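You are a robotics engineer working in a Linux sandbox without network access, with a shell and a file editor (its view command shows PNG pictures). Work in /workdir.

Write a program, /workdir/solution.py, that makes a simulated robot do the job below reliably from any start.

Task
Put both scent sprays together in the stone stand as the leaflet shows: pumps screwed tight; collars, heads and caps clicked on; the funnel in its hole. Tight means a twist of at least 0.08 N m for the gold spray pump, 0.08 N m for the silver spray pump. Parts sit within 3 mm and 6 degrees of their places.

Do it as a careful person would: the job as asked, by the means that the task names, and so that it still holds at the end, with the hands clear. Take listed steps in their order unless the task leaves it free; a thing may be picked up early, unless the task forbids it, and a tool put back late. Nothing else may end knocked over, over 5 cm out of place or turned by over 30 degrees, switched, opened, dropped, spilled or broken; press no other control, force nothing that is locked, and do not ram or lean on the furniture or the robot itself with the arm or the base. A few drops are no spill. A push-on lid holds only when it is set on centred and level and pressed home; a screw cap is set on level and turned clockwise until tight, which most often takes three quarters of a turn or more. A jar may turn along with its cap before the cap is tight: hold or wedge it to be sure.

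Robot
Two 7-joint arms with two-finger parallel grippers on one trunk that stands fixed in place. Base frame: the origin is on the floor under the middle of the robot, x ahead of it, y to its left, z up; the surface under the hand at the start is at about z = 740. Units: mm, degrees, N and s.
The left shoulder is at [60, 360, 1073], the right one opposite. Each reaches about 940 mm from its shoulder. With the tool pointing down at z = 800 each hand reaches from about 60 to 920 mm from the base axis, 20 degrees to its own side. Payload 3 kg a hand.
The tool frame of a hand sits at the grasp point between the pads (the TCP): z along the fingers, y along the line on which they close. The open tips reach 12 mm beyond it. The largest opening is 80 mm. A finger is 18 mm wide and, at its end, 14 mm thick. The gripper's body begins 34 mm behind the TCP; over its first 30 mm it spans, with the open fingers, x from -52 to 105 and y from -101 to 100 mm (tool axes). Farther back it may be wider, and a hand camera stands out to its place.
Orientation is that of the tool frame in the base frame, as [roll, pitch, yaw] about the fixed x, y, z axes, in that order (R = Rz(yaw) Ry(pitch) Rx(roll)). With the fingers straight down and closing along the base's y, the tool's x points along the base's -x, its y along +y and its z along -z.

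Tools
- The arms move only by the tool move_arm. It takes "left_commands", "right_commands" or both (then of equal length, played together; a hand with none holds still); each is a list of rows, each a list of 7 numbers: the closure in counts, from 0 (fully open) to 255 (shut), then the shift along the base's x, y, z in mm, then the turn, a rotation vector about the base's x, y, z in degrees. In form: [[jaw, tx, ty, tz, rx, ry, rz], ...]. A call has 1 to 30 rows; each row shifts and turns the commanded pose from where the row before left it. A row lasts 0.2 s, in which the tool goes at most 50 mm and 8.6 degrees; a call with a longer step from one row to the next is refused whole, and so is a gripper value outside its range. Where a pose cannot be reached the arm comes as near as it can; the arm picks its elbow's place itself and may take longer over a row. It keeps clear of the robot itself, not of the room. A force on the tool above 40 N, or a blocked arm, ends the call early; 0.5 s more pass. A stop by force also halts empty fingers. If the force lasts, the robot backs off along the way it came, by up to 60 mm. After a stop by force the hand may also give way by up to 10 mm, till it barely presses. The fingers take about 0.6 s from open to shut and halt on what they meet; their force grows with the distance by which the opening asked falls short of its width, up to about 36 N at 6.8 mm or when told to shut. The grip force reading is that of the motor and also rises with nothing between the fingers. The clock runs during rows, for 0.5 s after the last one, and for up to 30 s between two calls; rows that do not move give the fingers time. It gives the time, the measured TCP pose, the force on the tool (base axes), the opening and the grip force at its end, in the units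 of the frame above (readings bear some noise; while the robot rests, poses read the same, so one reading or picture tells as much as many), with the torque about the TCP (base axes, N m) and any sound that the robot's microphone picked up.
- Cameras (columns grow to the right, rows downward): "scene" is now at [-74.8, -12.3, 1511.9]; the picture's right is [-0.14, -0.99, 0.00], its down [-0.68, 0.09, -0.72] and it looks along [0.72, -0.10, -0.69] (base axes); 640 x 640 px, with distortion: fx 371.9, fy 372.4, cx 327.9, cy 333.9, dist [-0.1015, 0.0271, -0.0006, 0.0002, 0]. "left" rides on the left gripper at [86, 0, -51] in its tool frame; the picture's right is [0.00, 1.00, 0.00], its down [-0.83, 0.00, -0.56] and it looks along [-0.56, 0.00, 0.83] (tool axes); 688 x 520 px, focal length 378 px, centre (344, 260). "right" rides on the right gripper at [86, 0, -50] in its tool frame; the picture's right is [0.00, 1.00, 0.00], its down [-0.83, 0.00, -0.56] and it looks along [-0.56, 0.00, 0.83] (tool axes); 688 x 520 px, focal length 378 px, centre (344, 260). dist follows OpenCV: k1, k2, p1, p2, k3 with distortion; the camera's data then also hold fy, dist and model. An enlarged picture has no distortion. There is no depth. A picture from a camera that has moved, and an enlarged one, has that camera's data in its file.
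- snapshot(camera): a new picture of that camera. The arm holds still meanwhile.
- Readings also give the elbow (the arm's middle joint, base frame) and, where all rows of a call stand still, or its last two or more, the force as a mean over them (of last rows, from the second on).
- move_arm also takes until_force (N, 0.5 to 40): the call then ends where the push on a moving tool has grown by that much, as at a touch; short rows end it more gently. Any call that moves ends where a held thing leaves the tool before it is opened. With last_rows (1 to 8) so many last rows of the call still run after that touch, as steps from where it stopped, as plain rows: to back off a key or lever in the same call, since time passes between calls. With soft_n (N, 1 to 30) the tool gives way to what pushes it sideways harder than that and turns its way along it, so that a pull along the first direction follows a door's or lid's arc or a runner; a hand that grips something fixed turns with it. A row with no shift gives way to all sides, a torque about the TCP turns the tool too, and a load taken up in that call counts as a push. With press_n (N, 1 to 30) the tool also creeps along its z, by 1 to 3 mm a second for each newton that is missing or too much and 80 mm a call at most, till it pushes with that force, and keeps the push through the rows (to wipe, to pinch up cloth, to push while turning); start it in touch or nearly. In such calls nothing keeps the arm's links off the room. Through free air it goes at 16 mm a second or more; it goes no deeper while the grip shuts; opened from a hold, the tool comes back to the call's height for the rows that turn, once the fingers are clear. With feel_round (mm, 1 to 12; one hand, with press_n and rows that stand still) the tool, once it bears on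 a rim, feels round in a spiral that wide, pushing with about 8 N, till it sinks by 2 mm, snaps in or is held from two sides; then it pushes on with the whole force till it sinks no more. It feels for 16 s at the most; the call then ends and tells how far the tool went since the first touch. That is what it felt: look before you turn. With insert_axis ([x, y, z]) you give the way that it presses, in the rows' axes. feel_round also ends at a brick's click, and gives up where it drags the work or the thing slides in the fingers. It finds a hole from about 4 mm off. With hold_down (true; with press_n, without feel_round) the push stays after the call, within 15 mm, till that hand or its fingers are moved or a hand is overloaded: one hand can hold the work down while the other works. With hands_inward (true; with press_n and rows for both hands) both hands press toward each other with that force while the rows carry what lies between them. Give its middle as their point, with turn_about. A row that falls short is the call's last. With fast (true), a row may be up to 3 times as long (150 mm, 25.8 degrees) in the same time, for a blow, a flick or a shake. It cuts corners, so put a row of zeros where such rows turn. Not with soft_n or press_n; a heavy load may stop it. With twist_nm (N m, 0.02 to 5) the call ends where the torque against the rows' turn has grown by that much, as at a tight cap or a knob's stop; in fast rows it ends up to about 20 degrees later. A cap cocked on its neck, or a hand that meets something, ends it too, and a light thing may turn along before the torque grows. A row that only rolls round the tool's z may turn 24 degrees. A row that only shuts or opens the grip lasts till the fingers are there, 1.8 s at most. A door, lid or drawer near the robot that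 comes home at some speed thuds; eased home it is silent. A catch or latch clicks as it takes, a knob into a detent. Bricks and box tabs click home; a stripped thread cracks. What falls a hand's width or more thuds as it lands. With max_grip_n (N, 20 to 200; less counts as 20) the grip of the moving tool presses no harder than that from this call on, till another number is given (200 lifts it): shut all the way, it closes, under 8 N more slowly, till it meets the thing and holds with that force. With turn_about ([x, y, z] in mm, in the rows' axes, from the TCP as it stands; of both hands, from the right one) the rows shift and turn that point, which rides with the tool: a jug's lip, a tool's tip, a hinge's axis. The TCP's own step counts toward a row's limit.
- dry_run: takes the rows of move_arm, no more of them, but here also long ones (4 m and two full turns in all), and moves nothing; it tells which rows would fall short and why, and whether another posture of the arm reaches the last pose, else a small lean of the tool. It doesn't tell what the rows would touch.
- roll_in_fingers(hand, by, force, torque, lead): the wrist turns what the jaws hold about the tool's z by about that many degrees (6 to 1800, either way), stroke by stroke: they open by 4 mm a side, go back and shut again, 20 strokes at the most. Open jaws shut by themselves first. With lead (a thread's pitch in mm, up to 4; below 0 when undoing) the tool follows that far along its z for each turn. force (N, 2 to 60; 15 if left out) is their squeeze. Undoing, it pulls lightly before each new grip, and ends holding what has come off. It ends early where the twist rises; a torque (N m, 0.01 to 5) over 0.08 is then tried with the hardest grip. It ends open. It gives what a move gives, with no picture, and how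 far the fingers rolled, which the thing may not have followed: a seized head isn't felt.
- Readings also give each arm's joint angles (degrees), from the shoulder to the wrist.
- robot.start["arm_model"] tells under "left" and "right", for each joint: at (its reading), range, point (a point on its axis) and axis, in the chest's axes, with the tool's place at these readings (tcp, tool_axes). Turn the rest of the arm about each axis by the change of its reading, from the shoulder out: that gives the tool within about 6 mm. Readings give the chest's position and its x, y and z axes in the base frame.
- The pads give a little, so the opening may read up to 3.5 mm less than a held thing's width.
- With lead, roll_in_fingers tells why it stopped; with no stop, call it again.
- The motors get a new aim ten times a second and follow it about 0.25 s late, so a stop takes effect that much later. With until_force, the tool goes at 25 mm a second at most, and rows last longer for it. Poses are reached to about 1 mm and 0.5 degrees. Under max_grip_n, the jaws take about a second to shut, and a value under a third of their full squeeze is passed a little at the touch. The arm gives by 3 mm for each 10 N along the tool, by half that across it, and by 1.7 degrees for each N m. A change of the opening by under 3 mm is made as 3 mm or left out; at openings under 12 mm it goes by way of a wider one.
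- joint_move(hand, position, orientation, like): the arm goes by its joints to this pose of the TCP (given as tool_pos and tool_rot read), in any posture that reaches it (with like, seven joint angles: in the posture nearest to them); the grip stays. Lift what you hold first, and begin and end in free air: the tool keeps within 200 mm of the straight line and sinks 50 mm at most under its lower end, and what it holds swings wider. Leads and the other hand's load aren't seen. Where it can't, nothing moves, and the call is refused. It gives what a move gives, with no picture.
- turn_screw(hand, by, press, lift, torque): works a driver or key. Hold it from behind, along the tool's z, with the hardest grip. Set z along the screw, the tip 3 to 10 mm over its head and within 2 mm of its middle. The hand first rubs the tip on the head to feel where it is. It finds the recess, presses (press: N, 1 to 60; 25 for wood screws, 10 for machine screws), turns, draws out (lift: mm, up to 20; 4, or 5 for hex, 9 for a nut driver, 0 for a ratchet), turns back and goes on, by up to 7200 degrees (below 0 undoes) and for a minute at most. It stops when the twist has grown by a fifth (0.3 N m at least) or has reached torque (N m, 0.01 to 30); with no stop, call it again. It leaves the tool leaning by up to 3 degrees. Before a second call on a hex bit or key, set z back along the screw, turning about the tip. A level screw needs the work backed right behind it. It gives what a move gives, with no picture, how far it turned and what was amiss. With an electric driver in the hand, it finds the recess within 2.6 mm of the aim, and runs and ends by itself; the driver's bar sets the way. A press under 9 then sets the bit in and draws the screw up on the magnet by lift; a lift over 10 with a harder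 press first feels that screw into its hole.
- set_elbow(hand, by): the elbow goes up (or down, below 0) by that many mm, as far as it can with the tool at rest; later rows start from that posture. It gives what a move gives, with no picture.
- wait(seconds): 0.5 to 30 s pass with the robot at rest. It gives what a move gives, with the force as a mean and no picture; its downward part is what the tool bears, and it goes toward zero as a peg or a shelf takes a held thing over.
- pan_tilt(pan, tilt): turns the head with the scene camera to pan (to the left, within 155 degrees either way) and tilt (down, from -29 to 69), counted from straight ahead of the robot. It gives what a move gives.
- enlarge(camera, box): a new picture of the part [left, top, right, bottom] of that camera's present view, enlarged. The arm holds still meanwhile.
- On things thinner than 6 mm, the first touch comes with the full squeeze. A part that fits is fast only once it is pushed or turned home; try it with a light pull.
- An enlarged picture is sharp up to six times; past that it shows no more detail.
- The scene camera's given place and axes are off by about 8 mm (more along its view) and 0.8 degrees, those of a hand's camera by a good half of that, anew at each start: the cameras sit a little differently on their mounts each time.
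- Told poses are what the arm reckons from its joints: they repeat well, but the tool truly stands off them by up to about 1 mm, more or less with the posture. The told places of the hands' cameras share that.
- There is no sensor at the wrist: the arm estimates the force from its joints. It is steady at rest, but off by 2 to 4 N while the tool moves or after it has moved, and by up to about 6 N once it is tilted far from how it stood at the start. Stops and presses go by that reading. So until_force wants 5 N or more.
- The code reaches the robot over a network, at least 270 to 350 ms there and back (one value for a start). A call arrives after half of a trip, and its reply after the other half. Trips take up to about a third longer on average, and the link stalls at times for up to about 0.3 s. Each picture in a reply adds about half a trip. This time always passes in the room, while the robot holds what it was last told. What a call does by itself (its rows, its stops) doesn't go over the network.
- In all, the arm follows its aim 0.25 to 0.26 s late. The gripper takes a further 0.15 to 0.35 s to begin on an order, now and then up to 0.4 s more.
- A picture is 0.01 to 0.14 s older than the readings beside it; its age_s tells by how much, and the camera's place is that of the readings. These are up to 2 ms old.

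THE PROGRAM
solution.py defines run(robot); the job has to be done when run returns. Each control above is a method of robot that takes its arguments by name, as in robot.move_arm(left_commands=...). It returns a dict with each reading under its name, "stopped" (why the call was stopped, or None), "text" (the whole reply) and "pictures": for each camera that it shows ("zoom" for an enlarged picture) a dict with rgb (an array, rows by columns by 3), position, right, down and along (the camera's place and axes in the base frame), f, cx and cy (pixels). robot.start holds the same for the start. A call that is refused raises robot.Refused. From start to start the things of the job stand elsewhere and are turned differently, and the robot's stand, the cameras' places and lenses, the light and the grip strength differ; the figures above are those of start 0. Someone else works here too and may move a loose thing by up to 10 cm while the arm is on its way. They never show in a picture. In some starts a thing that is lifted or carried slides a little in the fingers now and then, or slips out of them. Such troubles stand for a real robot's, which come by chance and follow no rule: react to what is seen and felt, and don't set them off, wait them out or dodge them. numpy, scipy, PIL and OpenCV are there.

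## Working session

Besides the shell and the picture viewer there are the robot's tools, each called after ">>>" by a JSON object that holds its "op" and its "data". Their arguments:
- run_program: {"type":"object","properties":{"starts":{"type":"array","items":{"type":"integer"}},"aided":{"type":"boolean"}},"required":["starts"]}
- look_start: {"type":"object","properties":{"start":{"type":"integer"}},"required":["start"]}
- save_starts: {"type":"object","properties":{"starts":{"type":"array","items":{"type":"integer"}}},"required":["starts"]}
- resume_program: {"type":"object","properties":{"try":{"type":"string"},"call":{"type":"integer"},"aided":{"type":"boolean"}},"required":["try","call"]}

Start 0 reads:
time: 0.0
left_tool_pos: [568.0, 318.4, 1061.5]
left_tool_rot: [180.0, 0.1, -179.9]
left_contact_force: [0.0, 0.0, 0.0]
left_moment: [0.0, 0.0, 0.0]
left_gripper_width: 79.9
left_grip_force: 0.0
left_joint angles: [1.3, -5.8, 3.3, 126.8, 0.4, 58.9, 4.4]
left_elbow: [110.1, 354.0, 1395.9]
right_tool_pos: [578.0, -244.3, 1081.2]
right_tool_rot: [-180.0, 0.0, -179.9]
right_contact_force: [0.0, 0.0, 0.0]
right_moment: [0.0, 0.0, 0.0]
right_gripper_width: 79.9
right_grip_force: 0.0
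right_joint angles: [7.5, -3.3, 5.0, 121.0, 0.3, 62.3, 12.3]
right_elbow: [121.9, -345.0, 1393.1]
chest position: [0.2, 0.0, 1073.0]
chest axes: [[1.0, 0.0004, 0.0], [-0.0004, 1.0, 0.0], [0.0, 0.0, 1.0]]
head pan, tilt: [-7.9, 43.6]
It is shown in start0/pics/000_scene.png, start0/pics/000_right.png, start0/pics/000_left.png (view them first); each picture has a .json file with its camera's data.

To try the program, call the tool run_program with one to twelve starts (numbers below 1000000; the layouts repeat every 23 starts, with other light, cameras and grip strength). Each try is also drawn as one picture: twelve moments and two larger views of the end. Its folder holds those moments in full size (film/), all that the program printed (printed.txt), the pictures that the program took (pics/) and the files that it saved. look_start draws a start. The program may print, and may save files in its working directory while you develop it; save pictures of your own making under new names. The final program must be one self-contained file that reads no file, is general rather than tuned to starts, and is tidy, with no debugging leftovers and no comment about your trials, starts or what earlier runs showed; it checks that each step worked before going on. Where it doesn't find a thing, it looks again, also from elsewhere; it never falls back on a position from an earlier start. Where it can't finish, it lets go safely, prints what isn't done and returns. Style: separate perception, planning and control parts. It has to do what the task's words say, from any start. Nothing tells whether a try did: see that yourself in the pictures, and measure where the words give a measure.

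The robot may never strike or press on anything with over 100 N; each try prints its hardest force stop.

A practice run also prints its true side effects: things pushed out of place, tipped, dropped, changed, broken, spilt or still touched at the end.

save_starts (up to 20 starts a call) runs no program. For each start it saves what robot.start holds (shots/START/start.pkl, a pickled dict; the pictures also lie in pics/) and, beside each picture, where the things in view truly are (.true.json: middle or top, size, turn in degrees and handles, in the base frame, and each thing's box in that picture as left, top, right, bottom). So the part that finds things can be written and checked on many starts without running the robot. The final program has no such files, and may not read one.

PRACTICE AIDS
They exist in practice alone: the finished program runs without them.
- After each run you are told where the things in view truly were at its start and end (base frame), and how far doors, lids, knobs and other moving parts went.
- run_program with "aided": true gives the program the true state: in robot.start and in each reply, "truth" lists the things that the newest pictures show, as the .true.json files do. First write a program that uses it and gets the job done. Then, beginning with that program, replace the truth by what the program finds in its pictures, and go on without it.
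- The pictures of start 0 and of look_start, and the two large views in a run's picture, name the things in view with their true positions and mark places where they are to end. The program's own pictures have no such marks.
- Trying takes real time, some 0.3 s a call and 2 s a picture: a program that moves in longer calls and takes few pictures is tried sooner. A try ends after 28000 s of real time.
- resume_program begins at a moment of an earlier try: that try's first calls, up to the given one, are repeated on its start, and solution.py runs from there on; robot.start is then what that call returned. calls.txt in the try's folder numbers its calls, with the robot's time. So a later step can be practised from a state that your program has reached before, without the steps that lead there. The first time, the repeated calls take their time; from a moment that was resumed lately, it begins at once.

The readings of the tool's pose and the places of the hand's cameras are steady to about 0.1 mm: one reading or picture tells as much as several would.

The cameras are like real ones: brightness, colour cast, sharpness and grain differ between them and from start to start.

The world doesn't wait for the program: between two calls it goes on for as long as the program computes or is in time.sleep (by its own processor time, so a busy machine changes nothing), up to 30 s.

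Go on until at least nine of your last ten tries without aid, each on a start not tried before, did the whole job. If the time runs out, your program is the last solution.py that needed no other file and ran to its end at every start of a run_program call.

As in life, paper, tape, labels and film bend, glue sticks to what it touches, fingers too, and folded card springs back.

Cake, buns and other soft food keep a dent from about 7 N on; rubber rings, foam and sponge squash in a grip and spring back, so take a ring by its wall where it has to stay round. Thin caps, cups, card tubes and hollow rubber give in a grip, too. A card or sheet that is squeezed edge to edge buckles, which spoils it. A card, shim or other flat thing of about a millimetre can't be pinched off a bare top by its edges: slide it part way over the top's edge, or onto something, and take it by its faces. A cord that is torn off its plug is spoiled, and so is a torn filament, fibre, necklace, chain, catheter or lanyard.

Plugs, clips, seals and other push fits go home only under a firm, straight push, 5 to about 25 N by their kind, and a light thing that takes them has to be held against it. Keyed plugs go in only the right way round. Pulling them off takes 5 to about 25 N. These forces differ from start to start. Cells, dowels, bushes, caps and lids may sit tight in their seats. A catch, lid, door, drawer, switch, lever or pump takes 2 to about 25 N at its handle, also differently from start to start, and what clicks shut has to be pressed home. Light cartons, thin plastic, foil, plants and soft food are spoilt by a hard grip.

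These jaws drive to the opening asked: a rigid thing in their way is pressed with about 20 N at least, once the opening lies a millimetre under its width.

```bash
cd /workdir; ls -laR . | head -60; cat start0/pics/*.json; nproc; free -g; python3 -c "import sys,numpy,scipy,cv2,PIL; print(sys.version,numpy.__version__,scipy.__version__,cv2.__version__,PIL.__version__)"; pip list 2>/dev/null
```

```text
.:
total 16
drwxr-xr-x  4 agent agent 4096 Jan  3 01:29 .
drwxr-xr-x 22 root  root  4096 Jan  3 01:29 ..
drwxr-xr-x  2 agent agent 4096 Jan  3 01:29 pics
drwxr-xr-x  3 agent agent 4096 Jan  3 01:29 start0

./pics:
total 8
drwxr-xr-x 2 agent agent 4096 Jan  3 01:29 .
drwxr-xr-x 4 agent agent 4096 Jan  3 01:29 ..

./start0:
total 12
drwxr-xr-x 3 agent agent 4096 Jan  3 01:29 .
drwxr-xr-x 4 agent agent 4096 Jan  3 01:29 ..
drwxr-xr-x 2 agent agent 4096 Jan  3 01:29 pics

./start0/pics:
total 1540
drwxr-xr-x 2 agent agent   4096 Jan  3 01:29 .
drwxr-xr-x 3 agent agent   4096 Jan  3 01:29 ..
-rw-r--r-- 1 agent agent    193 Jan  1  1970 000_left.json
-rw-r--r-- 1 agent agent 407079 Jan  1  1970 000_left.png
-rw-r--r-- 1 agent agent    196 Jan  1  1970 000_right.json
-rw-r--r-- 1 agent agent 522322 Jan  1  1970 000_right.png
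-rw-r--r-- 1 agent agent    275 Jan  1  1970 000_scene.json
-rw-r--r-- 1 agent agent 619525 Jan  1  1970 000_scene.png
{"position": [482.9, 318.5, 1111.5], "right": [-0.0004, 1.0, -0.0022], "down": [0.8266, 0.0016, 0.563], "along": [0.563, -0.0016, -0.8266], "f": 378.4, "cx": 344.0, "cy": 260.0, "age_s": 0.042}{"position": [491.6, -243.7, 1132.4], "right": [-0.0001, 1.0, -0.0018], "down": [0.8268, 0.0011, 0.5626], "along": [0.5626, -0.0015, -0.8268], "f": 378.4, "cx": 344.0, "cy": 260.0, "age_s": 0.024}{"position": [-74.8, -12.3, 1511.9], "right": [-0.1364, -0.9907, 0.0], "down": [-0.6828, 0.094, -0.7245], "along": [0.7177, -0.0988, -0.6893], "f": 371.9, "cx": 327.9, "cy": 333.9, "fy": 372.4, "dist": [-0.1015, 0.0271, -0.0006, 0.0002, 0], "model": "radial", "age_s": 0.039}2
               total        used        free      shared  buff/cache   available
Mem:               3           0           3           0           0           3
Swap:              0           0           0
3.13.15 (main, Aug  5 2026, 12:25:43) [GCC 15.3.0] 2.3.5 1.16.1 4.12.0 12.3.0
```

View /workdir/start0/pics/000_scene.png

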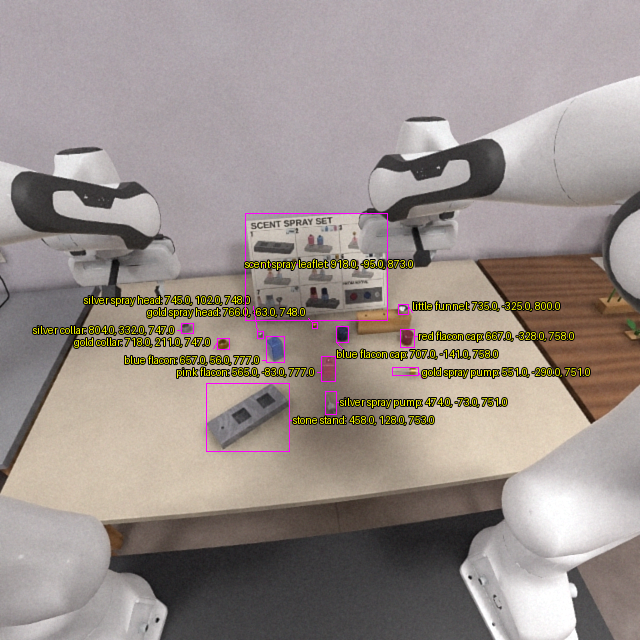

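View /workdir/start0/pics/000_right.png

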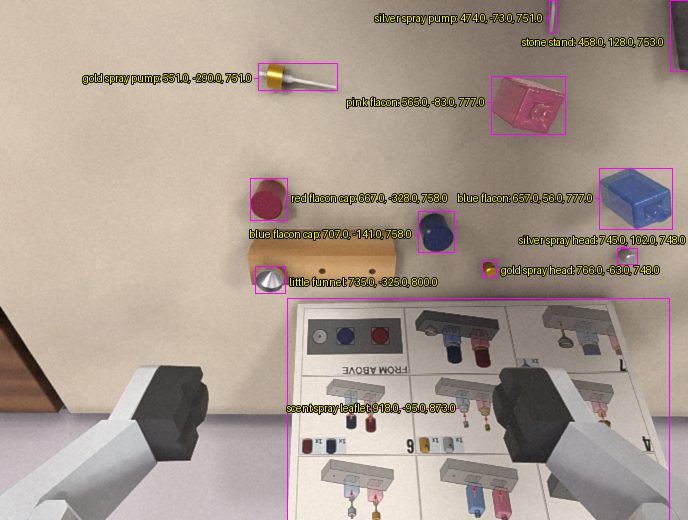

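View /workdir/start0/pics/000_left.png

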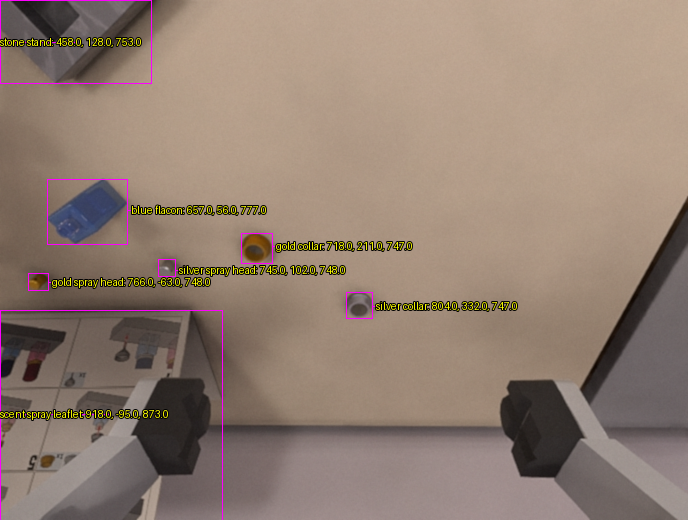

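>>> {"op": "save_starts", "data": {"starts": [0,1,2,3,4,5,6,7,8,9,10,11,12,13,14,15,16,17,18,19]}}

```text
shots/0: start.pkl, pics/000_scene.true.json, pics/000_right.true.json, pics/000_left.true.json
shots/1: start.pkl, pics/000_scene.true.json, pics/000_right.true.json, pics/000_left.true.json
shots/2: start.pkl, pics/000_scene.true.json, pics/000_right.true.json, pics/000_left.true.json
shots/3: start.pkl, pics/000_scene.true.json, pics/000_right.true.json, pics/000_left.true.json
shots/4: start.pkl, pics/000_scene.true.json, pics/000_right.true.json, pics/000_left.true.json
shots/5: start.pkl, pics/000_scene.true.json, pics/000_right.true.json, pics/000_left.true.json
shots/6: start.pkl, pics/000_scene.true.json, pics/000_right.true.json, pics/000_left.true.json
shots/7: start.pkl, pics/000_scene.true.json, pics/000_right.true.json, pics/000_left.true.json
shots/8: start.pkl, pics/000_scene.true.json, pics/000_right.true.json, pics/000_left.true.json
shots/9: start.pkl, pics/000_scene.true.json, pics/000_right.true.json, pics/000_left.true.json
shots/10: start.pkl, pics/000_scene.true.json, pics/000_right.true.json, pics/000_left.true.json
shots/11: start.pkl, pics/000_scene.true.json, pics/000_right.true.json, pics/000_left.true.json
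shots/12: start.pkl, pics/000_scene.true.json, pics/000_right.true.json, pics/000_left.true.json
shots/13: start.pkl, pics/000_scene.true.json, pics/000_right.true.json, pics/000_left.true.json
shots/14: start.pkl, pics/000_scene.true.json, pics/000_right.true.json, pics/000_left.true.json
shots/15: start.pkl, pics/000_scene.true.json, pics/000_right.true.json, pics/000_left.true.json
shots/16: start.pkl, pics/000_scene.true.json, pics/000_right.true.json, pics/000_left.true.json
shots/17: start.pkl, pics/000_scene.true.json, pics/000_right.true.json, pics/000_left.true.json
shots/18: start.pkl, pics/000_scene.true.json, pics/000_right.true.json, pics/000_left.true.json
shots/19: start.pkl, pics/000_scene.true.json, pics/000_right.true.json, pics/000_left.true.json
```

```bash
cd /workdir; cat > solution.py <<'EOF'
import numpy as np
from PIL import Image
def run(robot):
    s=robot.start
    print({k:v for k,v in s.items() if k!='pictures'})
    print([m for m in dir(robot) if not m.startswith('_')])
    r=robot.enlarge(camera='scene',box=[240,200,400,330])
    print(r['text'])
    print({k:v for k,v in r['pictures']['zoom'].items() if k!='rgb'}, r['pictures']['zoom']['rgb'].shape)
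    r=robot.enlarge(camera='right',box=[285,295,485,445])
    r=robot.enlarge(camera='right',box=[240,40,360,130])
    r=robot.enlarge(camera='right',box=[240,210,400,330])
    r=robot.enlarge(camera='right',box=[470,60,590,150])
    r=robot.enlarge(camera='scene',box=[195,365,305,475])
    r=robot.enlarge(camera='left',box=[150,200,290,300])
    r=robot.enlarge(camera='right',box=[400,200,520,290])
EOF
```

```text
(no output)
```

>>> {"op": "run_program", "data": {"starts": [0], "aided": true}}

```text
start 0: the program ran to its end; ended at 4 s after 8 calls; force stops 0; side effects: none; picture: runs/002_start0/film.png
truly, at the start (base frame, mm): stone stand middle [458.0, 128.0, 753.0], turned 124.0 degrees; pink flacon middle [565.0, -83.0, 777.0], turned -10.0 degrees; blue flacon middle [657.0, 56.0, 777.0], turned -151.0 degrees; little funnel middle [735.0, -325.0, 800.0], turned -90.0 degrees; gold spray pump middle [551.0, -290.0, 751.0], turned 81.0 degrees; gold collar middle [718.0, 211.0, 747.0], turned -94.0 degrees; gold spray head middle [766.0, -63.0, 748.0], turned -113.0 degrees; red flacon cap middle [667.0, -328.0, 758.0], turned 179.0 degrees; silver spray pump middle [474.0, -73.0, 751.0], turned 10.0 degrees; silver collar middle [804.0, 332.0, 747.0], turned -63.0 degrees; silver spray head middle [745.0, 102.0, 748.0], turned 163.0 degrees; blue flacon cap middle [707.0, -141.0, 758.0], turned 92.0 degrees; scent spray leaflet middle [918.0, -95.0, 873.0], turned -88.0 degrees
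truly, at the end (base frame, mm): stone stand middle [458.0, 128.0, 753.0], turned 124.0 degrees; pink flacon middle [565.0, -83.0, 777.0], turned -10.0 degrees; blue flacon middle [657.0, 56.0, 777.0], turned -151.0 degrees; little funnel middle [735.0, -325.0, 800.0], turned -90.0 degrees; gold spray pump middle [551.0, -290.0, 751.0], turned 81.0 degrees; gold collar middle [718.0, 211.0, 747.0], turned -94.0 degrees; gold spray head middle [766.0, -63.0, 748.0], turned -113.0 degrees; red flacon cap middle [667.0, -328.0, 758.0], turned 179.0 degrees; silver spray pump middle [474.0, -73.0, 751.0], turned 10.0 degrees; silver collar middle [804.0, 332.0, 747.0], turned -63.0 degrees; silver spray head middle [745.0, 102.0, 748.0], turned 163.0 degrees; blue flacon cap middle [707.0, -141.0, 758.0], turned 92.0 degrees; scent spray leaflet middle [918.0, -95.0, 873.0], turned -88.0 degrees
'name': 'silver spray pump', 'centre': [474.0, -73.0, 751.0], 'size': [21.0, 21.0, 73.0], 'yaw': 10.0, 'tilt': 90, 'foot_top_z': [740.0, 761.0]}, {'name': 'silver collar', 'centre': [804.0, 332.0, 747.0], 'size': [34.0, 34.0, 15.0], 'yaw': -63.0, 'tilt': 0, 'foot_top_z': [740.0, 755.0]}, {'name': 'silver spray head', 'centre': [745.0, 102.0, 748.0], 'size': [14.0, 14.0, 16.0], 'yaw': 163.0, 'tilt': 0, 'foot_top_z': [740.0, 756.0]}, {'name': 'blue flacon cap', 'centre': [707.0, -141.0, 758.0], 'size': [34.0, 34.0, 37.0], 'yaw': 92.0, 'tilt': 0, 'foot_top_z': [740.0, 777.0]}, {'name': 'scent spray leaflet', 'centre': [918.0, -95.0, 873.0], 'size': [420.0, 193.0, 265.0], 'yaw': -88.0, 'tilt': 0, 'foot_top_z': [740.0, 1005.0]}], 'arm_model': {'left': {'at': [1.28, -5.8, 3.33, 126.83, 0.42, 58.91, 4.44], 'range': [[-164.0, 164.0], [-99.0, 99.0], [-164.0, 164.0], [6.0, 174.0], [-164.0,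 164.0], [-33.0, 179.0], [-209.0, 119.0]], 'point': [[60.0, 360.0, 0.0], [60.0, 360.0, 0.0], [28.0, 360.7, 314.4], [109.9, 354.1, 322.7], [480.3, 325.1, 195.4], [480.3, 325.1, 195.4], [568.1, 318.3, 88.5]], 'axis': [[0.0, 0.0, -1.0], [0.0223, 0.9998, 0.0], [0.1011, -0.0023, -0.9949], [0.0801, 0.9968, 0.0059], [-0.8544, 0.0656, 0.5155], [0.0763, 0.9971, -0.0004], [-0.001, 0.0005, 1.0]], 'slides': [False, False, False, False, False, False, False], 'tcp': [568.3, 318.3, -11.5], 'tool_axes': [[-1.0, -0.001, -0.001], [-0.001, 1.0, -0.0005], [0.001, -0.0005, -1.0]]}, 'right': {'at': [7.54, -3.34, 4.95, 120.97, 0.33, 62.35, 12.28], 'range': [[-164.0, 164.0], [-99.0, 99.0], [-164.0, 164.0], [6.0, 174.0], [-164.0, 164.0], [-33.0, 179.0], [-209.0, 119.0]], 'point': [[60.0, -360.0, 0.0], [60.0, -360.0, 0.0], [41.8, -362.4, 315.5], [122.2, -344.6, 320.3], [491.8, -263.3, 215.2], [491.8, -263.3, 215.2], [577.8, -244.5, 108.2]], 'axis': [[0.0, 0.0, 1.0], [-0.1311, 0.9914, 0.0], [-0.0577, -0.0076, 0.9983], [-0.2161, 0.9764, -0.005], [0.8655, 0.1892, -0.4639], [-0.2135, 0.977, 0.0001], [0.0002, 0.0002, -1.0]], 'slides': [False, False, False, False, False, False, False], 'tcp': [577.8, -244.5, 8.2], 'tool_axes': [[-1.0, -0.0009, -0.0002], [-0.0009, 1.0, 0.0002], [0.0002, 0.0002, -1.0]]}}}
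['Refused', 'start']
3.93 times; it has an f, cx and cy of its own
{'position': array([ -74.8,  -12.3, 1511.9]), 'right': array([-0.1368, -0.9906,  0.    ]), 'down': array([-0.6828,  0.0943, -0.7245]), 'along': array([ 0.7177, -0.0991, -0.6893]), 'f': 1461.8, 'cx': 351.7, 'cy': 595.0, 'age_s': 0.04} (640, 640, 3)
```

```bash
cd /workdir; ls -R runs/002_start0 | head -50; cat runs/002_start0/printed.txt | head -c 6000; echo; cat shots/0/pics/000_scene.true.json; ls shots/0/pics; cat runs/002_start0/calls.txt
```

```text
runs/002_start0:
calls.txt
film
film.png
pics
printed.txt
solution.py

runs/002_start0/film:
00_0s.png
01_0s.png
02_0s.png
03_0s.png
04_0s.png
05_0s.png
06_4s.png
07_4s.png
08_4s.png
09_4s.png
10_4s.png
11_4s.png

runs/002_start0/pics:
000_left.json
000_left.png
000_right.json
000_right.png
000_scene.json
000_scene.png
001_zoom.json
001_zoom.png
002_zoom.json
002_zoom.png
003_zoom.json
003_zoom.png
004_zoom.json
004_zoom.png
005_zoom.json
005_zoom.png
006_zoom.json
006_zoom.png
007_zoom.json
007_zoom.png
008_zoom.json
008_zoom.png
{'stopped': None, 'text': 'time: 0.0\nleft_tool_pos: [568.0, 318.4, 1061.5]\nleft_tool_rot: [180.0, 0.1, -179.9]\nleft_contact_force: [0.0, 0.0, 0.0]\nleft_moment: [0.0, 0.0, 0.0]\nleft_gripper_width: 79.9\nleft_grip_force: 0.0\nleft_joint angles: [1.3, -5.8, 3.3, 126.8, 0.4, 58.9, 4.4]\nleft_elbow: [110.1, 354.0, 1395.9]\nright_tool_pos: [578.0, -244.3, 1081.2]\nright_tool_rot: [-180.0, 0.0, -179.9]\nright_contact_force: [0.0, 0.0, 0.0]\nright_moment: [0.0, 0.0, 0.0]\nright_gripper_width: 79.9\nright_grip_force: 0.0\nright_joint angles: [7.5, -3.3, 5.0, 121.0, 0.3, 62.3, 12.3]\nright_elbow: [121.9, -345.0, 1393.1]\nchest position: [0.2, 0.0, 1073.0]\nchest axes: [[1.0, 0.0004, 0.0], [-0.0004, 1.0, 0.0], [0.0, 0.0, 1.0]]\nhead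 pan, tilt: [-7.9, 43.6]', 'time': 0.0, 'left_tool_pos': [568.0, 318.4, 1061.5], 'left_tool_rot': [180.0, 0.1, -179.9], 'left_contact_force': [0.0, 0.0, 0.0], 'left_moment': [0.0, 0.0, 0.0], 'left_gripper_width': 79.9, 'left_grip_force': 0.0, 'left_joint angles': [1.3, -5.8, 3.3, 126.8, 0.4, 58.9, 4.4], 'left_elbow': [110.1, 354.0, 1395.9], 'right_tool_pos': [578.0, -244.3, 1081.2], 'right_tool_rot': [-180.0, 0.0, -179.9], 'right_contact_force': [0.0, 0.0, 0.0], 'right_moment': [0.0, 0.0, 0.0], 'right_gripper_width': 79.9, 'right_grip_force': 0.0, 'right_joint angles': [7.5, -3.3, 5.0, 121.0, 0.3, 62.3, 12.3], 'right_elbow': [121.9, -345.0, 1393.1], 'chest position': [0.2, 0.0, 1073.0], 'chest axes': [[1.0, 0.0004, 0.0], [-0.0004, 1.0, 0.0], [0.0, 0.0, 1.0]], 'head pan, tilt': [-7.9, 43.6], 'truth': [{'name': 'stone stand', 'centre': [458.0, 128.0, 753.0], 'size': [190.0, 72.0, 26.0], 'yaw': 124.0, 'tilt': 0, 'foot_top_z': [740.0, 766.0]}, {'name': 'pink flacon', 'centre': [565.0, -83.0, 777.0], 'size': [34.0, 34.0, 74.0], 'yaw': -10.0, 'tilt': 0, 'foot_top_z': [740.0, 814.0]}, {'name': 'blue flacon', 'centre': [657.0, 56.0, 777.0], 'size': [34.0, 34.0, 74.0], 'yaw': -151.0, 'tilt': 0, 'foot_top_z': [740.0, 814.0]}, {'name': 'little funnel', 'centre': [735.0, -325.0, 800.0], 'size': [30.0, 30.0, 36.0], 'yaw': -90.0, 'tilt': 0, 'foot_top_z': [782.0, 818.0]}, {'name': 'gold spray pump', 'centre': [551.0, -290.0, 751.0], 'size': [21.0, 21.0, 73.0], 'yaw': 81.0, 'tilt': 90, 'foot_top_z': [740.0, 761.0]}, {'name': 'gold collar', 'centre': [718.0, 211.0, 747.0], 'size': [34.0, 34.0, 15.0], 'yaw': -94.0, 'tilt': 0, 'foot_top_z': [740.0, 755.0]}, {'name': 'gold spray head', 'centre': [766.0, -63.0, 748.0], 'size': [14.0, 14.0, 16.0], 'yaw': -113.0, 'tilt': 0, 'foot_top_z': [740.0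, 756.0]}, {'name': 'red flacon cap', 'centre': [667.0, -328.0, 758.0], 'size': [34.0, 34.0, 37.0], 'yaw': 179.0, 'tilt': 0, 'foot_top_z': [740.0, 777.0]}, {'name': 'silver spray pump', 'centre': [474.0, -73.0, 751.0], 'size': [21.0, 21.0, 73.0], 'yaw': 10.0, 'tilt': 90, 'foot_top_z': [740.0, 761.0]}, {'name': 'silver collar', 'centre': [804.0, 332.0, 747.0], 'size': [34.0, 34.0, 15.0], 'yaw': -63.0, 'tilt': 0, 'foot_top_z': [740.0, 755.0]}, {'name': 'silver spray head', 'centre': [745.0, 102.0, 748.0], 'size': [14.0, 14.0, 16.0], 'yaw': 163.0, 'tilt': 0, 'foot_top_z': [740.0, 756.0]}, {'name': 'blue flacon cap', 'centre': [707.0, -141.0, 758.0], 'size': [34.0, 34.0, 37.0], 'yaw': 92.0, 'tilt': 0, 'foot_top_z': [740.0, 777.0]}, {'name': 'scent spray leaflet', 'centre': [918.0, -95.0, 873.0], 'size': [420.0, 193.0, 265.0], 'yaw': -88.0, 'tilt': 0, 'foot_top_z': [740.0, 1005.0]}], 'arm_model': {'left': {'at': [1.28, -5.8, 3.33, 126.83, 0.42, 58.91, 4.44], 'range': [[-164.0, 164.0], [-99.0, 99.0], [-164.0, 164.0], [6.0, 174.0], [-164.0, 164.0], [-33.0, 179.0], [-209.0, 119.0]], 'point': [[60.0, 360.0, 0.0], [60.0, 360.0, 0.0], [28.0, 360.7, 314.4], [109.9, 354.1, 322.7], [480.3, 325.1, 195.4], [480.3, 325.1, 195.4], [568.1, 318.3, 88.5]], 'axis': [[0.0, 0.0, -1.0], [0.0223, 0.9998, 0.0], [0.1011, -0.0023, -0.9949], [0.0801, 0.9968, 0.0059], [-0.8544, 0.0656, 0.5155], [0.0763, 0.9971, -0.0004], [-0.001, 0.0005, 1.0]], 'slides': [False, False, False, False, False, False, False], 'tcp': [568.3, 318.3, -11.5], 'tool_axes': [[-1.0, -0.001, -0.001], [-0.001, 1.0, -0.0005], [0.001, -0.0005, -1.0]]}, 'right': {'at': [7.54, -3.34, 4.95, 120.97, 0.33, 62.35, 12.28], 'range': [[-164.0, 164.0], [-99.0, 99.0], [-164.0, 164.0], [6.0, 174.0], [-164.0, 164.0], [-33.0, 179.0], [-209.0, 119.0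]], 'point': [[60.0, -360.0, 0.0], [60.0, -360.0, 0.0], [41.8, -362.4, 315.5], [122.2, -344.6, 320.3], [491.8, -263.3, 215.2], [491.8, -263.3, 215.2], [577.8, -244.5, 108.2]], 'axis': [[0.0, 0.0, 1.0], [-0.1311, 0.9914, 0.0], [-0.0577, -0.0076, 0.9983], [-0.2161, 0.9764, -0.005], [0.8655, 0.1892, -0.4639], [-0.2135, 0.977, 0.0001], [0.0002, 0.0002, -1.0]], 'slides': [False, False, False, False, False, False, False], 'tcp': [577.8, -244.5, 8.2], 'tool_axes': [[-1.0, -0.0009, -0.0002], [-0.0009, 1.0, 0.0002], [0.0002, 0.0002, -1.0]]}}}
['Refused', 'start']
3.93 times; it has an f, cx and cy of its own
{'position': array([ -74.8,  -12.3, 1511.9]), 'right': array([-0.1368, -0.9906,  0.    ]), 'down': array([-0.6828,  0.0943, -0.7245]), 'along': array([ 0.7177, -0.0991, -0.6893]), 'f': 1461.8, 'cx': 351.7, 'cy': 595.0, 'age_s': 0.04} (640, 640, 3)

{"time_s": 0.0, "things": [{"name": "stone stand", "centre": [458.0, 128.0, 753.0], "size": [190.0, 72.0, 26.0], "yaw": 124.0, "tilt": 0, "foot_top_z": [740.0, 766.0], "box": [206, 383, 289, 451]}, {"name": "pink flacon", "centre": [565.0, -83.0, 777.0], "size": [34.0, 34.0, 74.0], "yaw": -10.0, "tilt": 0, "foot_top_z": [740.0, 814.0], "box": [321, 356, 335, 381]}, {"name": "blue flacon", "centre": [657.0, 56.0, 777.0], "size": [34.0, 34.0, 74.0], "yaw": -151.0, "tilt": 0, "foot_top_z": [740.0, 814.0], "box": [266, 336, 284, 362]}, {"name": "little funnel", "centre": [735.0, -325.0, 800.0], "size": [30.0, 30.0, 36.0], "yaw": -90.0, "tilt": 0, "foot_top_z": [782.0, 818.0], "box": [398, 304, 408, 314]}, {"name": "gold spray pump", "centre": [551.0, -290.0, 751.0], "size": [21.0, 21.0, 73.0], "yaw": 81.0, "tilt": 90, "foot_top_z": [740.0, 761.0], "box": [392, 367, 418, 375]}, {"name": "gold collar", "centre": [718.0, 211.0, 747.0], "size":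 [34.0, 34.0, 15.0], "yaw": -94.0, "tilt": 0, "foot_top_z": [740.0, 755.0], "box": [217, 338, 229, 349]}, {"name": "gold spray head", "centre": [766.0, -63.0, 748.0], "size": [14.0, 14.0, 16.0], "yaw": -113.0, "tilt": 0, "foot_top_z": [740.0, 756.0], "box": [312, 322, 317, 328]}, {"name": "red flacon cap", "centre": [667.0, -328.0, 758.0], "size": [34.0, 34.0, 37.0], "yaw": 179.0, "tilt": 0, "foot_top_z": [740.0, 777.0], "box": [400, 329, 414, 347]}, {"name": "silver spray pump", "centre": [474.0, -73.0, 751.0], "size": [21.0, 21.0, 73.0], "yaw": 10.0, "tilt": 90, "foot_top_z": [740.0, 761.0], "box": [325, 391, 336, 414]}, {"name": "silver collar", "centre": [804.0, 332.0, 747.0], "size": [34.0, 34.0, 15.0], "yaw": -63.0, "tilt": 0, "foot_top_z": [740.0, 755.0], "box": [181, 323, 193, 333]}, {"name": "silver spray head", "centre": [745.0, 102.0, 748.0], "size": [14.0, 14.0, 16.0], "yaw": 163.0, "tilt": 0, "foot_top_z": [740.0, 756.0], "box": [257, 331, 263, 338]}, {"name": "blue flacon cap", "centre": [707.0, -141.0, 758.0], "size": [34.0, 34.0, 37.0], "yaw": 92.0, "tilt": 0, "foot_top_z": [740.0, 777.0], "box": [336, 326, 348, 342]}, {"name": "scent spray leaflet", "centre": [918.0, -95.0, 873.0], "size": [420.0, 193.0, 265.0], "yaw": -88.0, "tilt": 0, "foot_top_z": [740.0, 1005.0], "box": [245, 213, 387, 320]}]}000_left.json
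000_left.png
000_left.true.json
000_right.json
000_right.png
000_right.true.json
000_scene.json
000_scene.png
000_scene.true.json
1 0.2 s enlarge
2 0.7 s enlarge
3 1.2 s enlarge
4 1.8 s enlarge
5 2.3 s enlarge
6 2.8 s enlarge
7 3.3 s enlarge
8 3.8 s enlarge
```

View /workdir/runs/002_start0/pics/001_zoom.png

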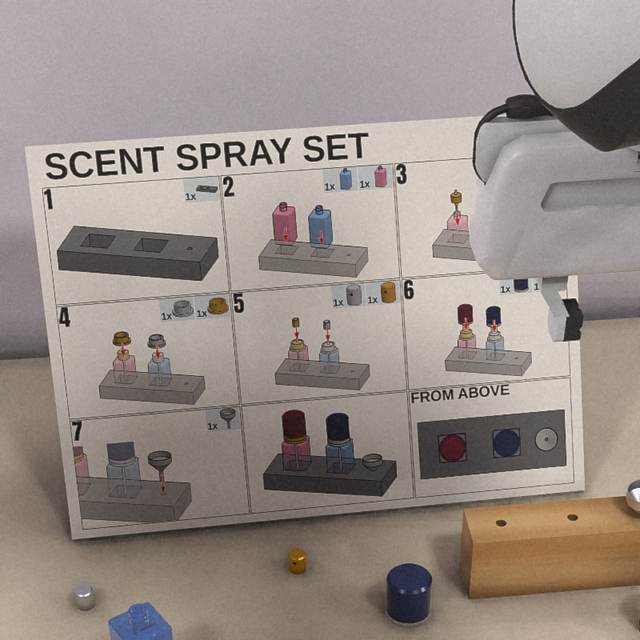

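```bash
cd /workdir; mkdir -p tmp; cat > mont.py <<'EOF'
import sys
from PIL import Image, ImageDraw
def mont(files,out,cols=3,w=600,label=True):
    ims=[Image.open(f).convert('RGB') if isinstance(f,str) else f for f in files]
    ims=[i.resize((w,int(i.height*w/i.width)),Image.LANCZOS) for i in ims]
    h=max(i.height for i in ims); rows=(len(ims)+cols-1)//cols
    M=Image.new('RGB',(w*cols,h*rows))
    for k,i in enumerate(ims):
        if label and isinstance(files[k],str): ImageDraw.Draw(i).text((3,3),'/'.join(files[k].split('/')[-3:]),fill=(255,255,0))
        M.paste(i,((k%cols)*w,(k//cols)*h))
    M.save(out)
if __name__=='__main__':
    mont(sys.argv[4:],sys.argv[1],int(sys.argv[2]),int(sys.argv[3]))
EOF
python3 mont.py tmp/m.png 3 620 runs/002_start0/pics/00[3-8]_zoom.png
```

```text
(no output)
```

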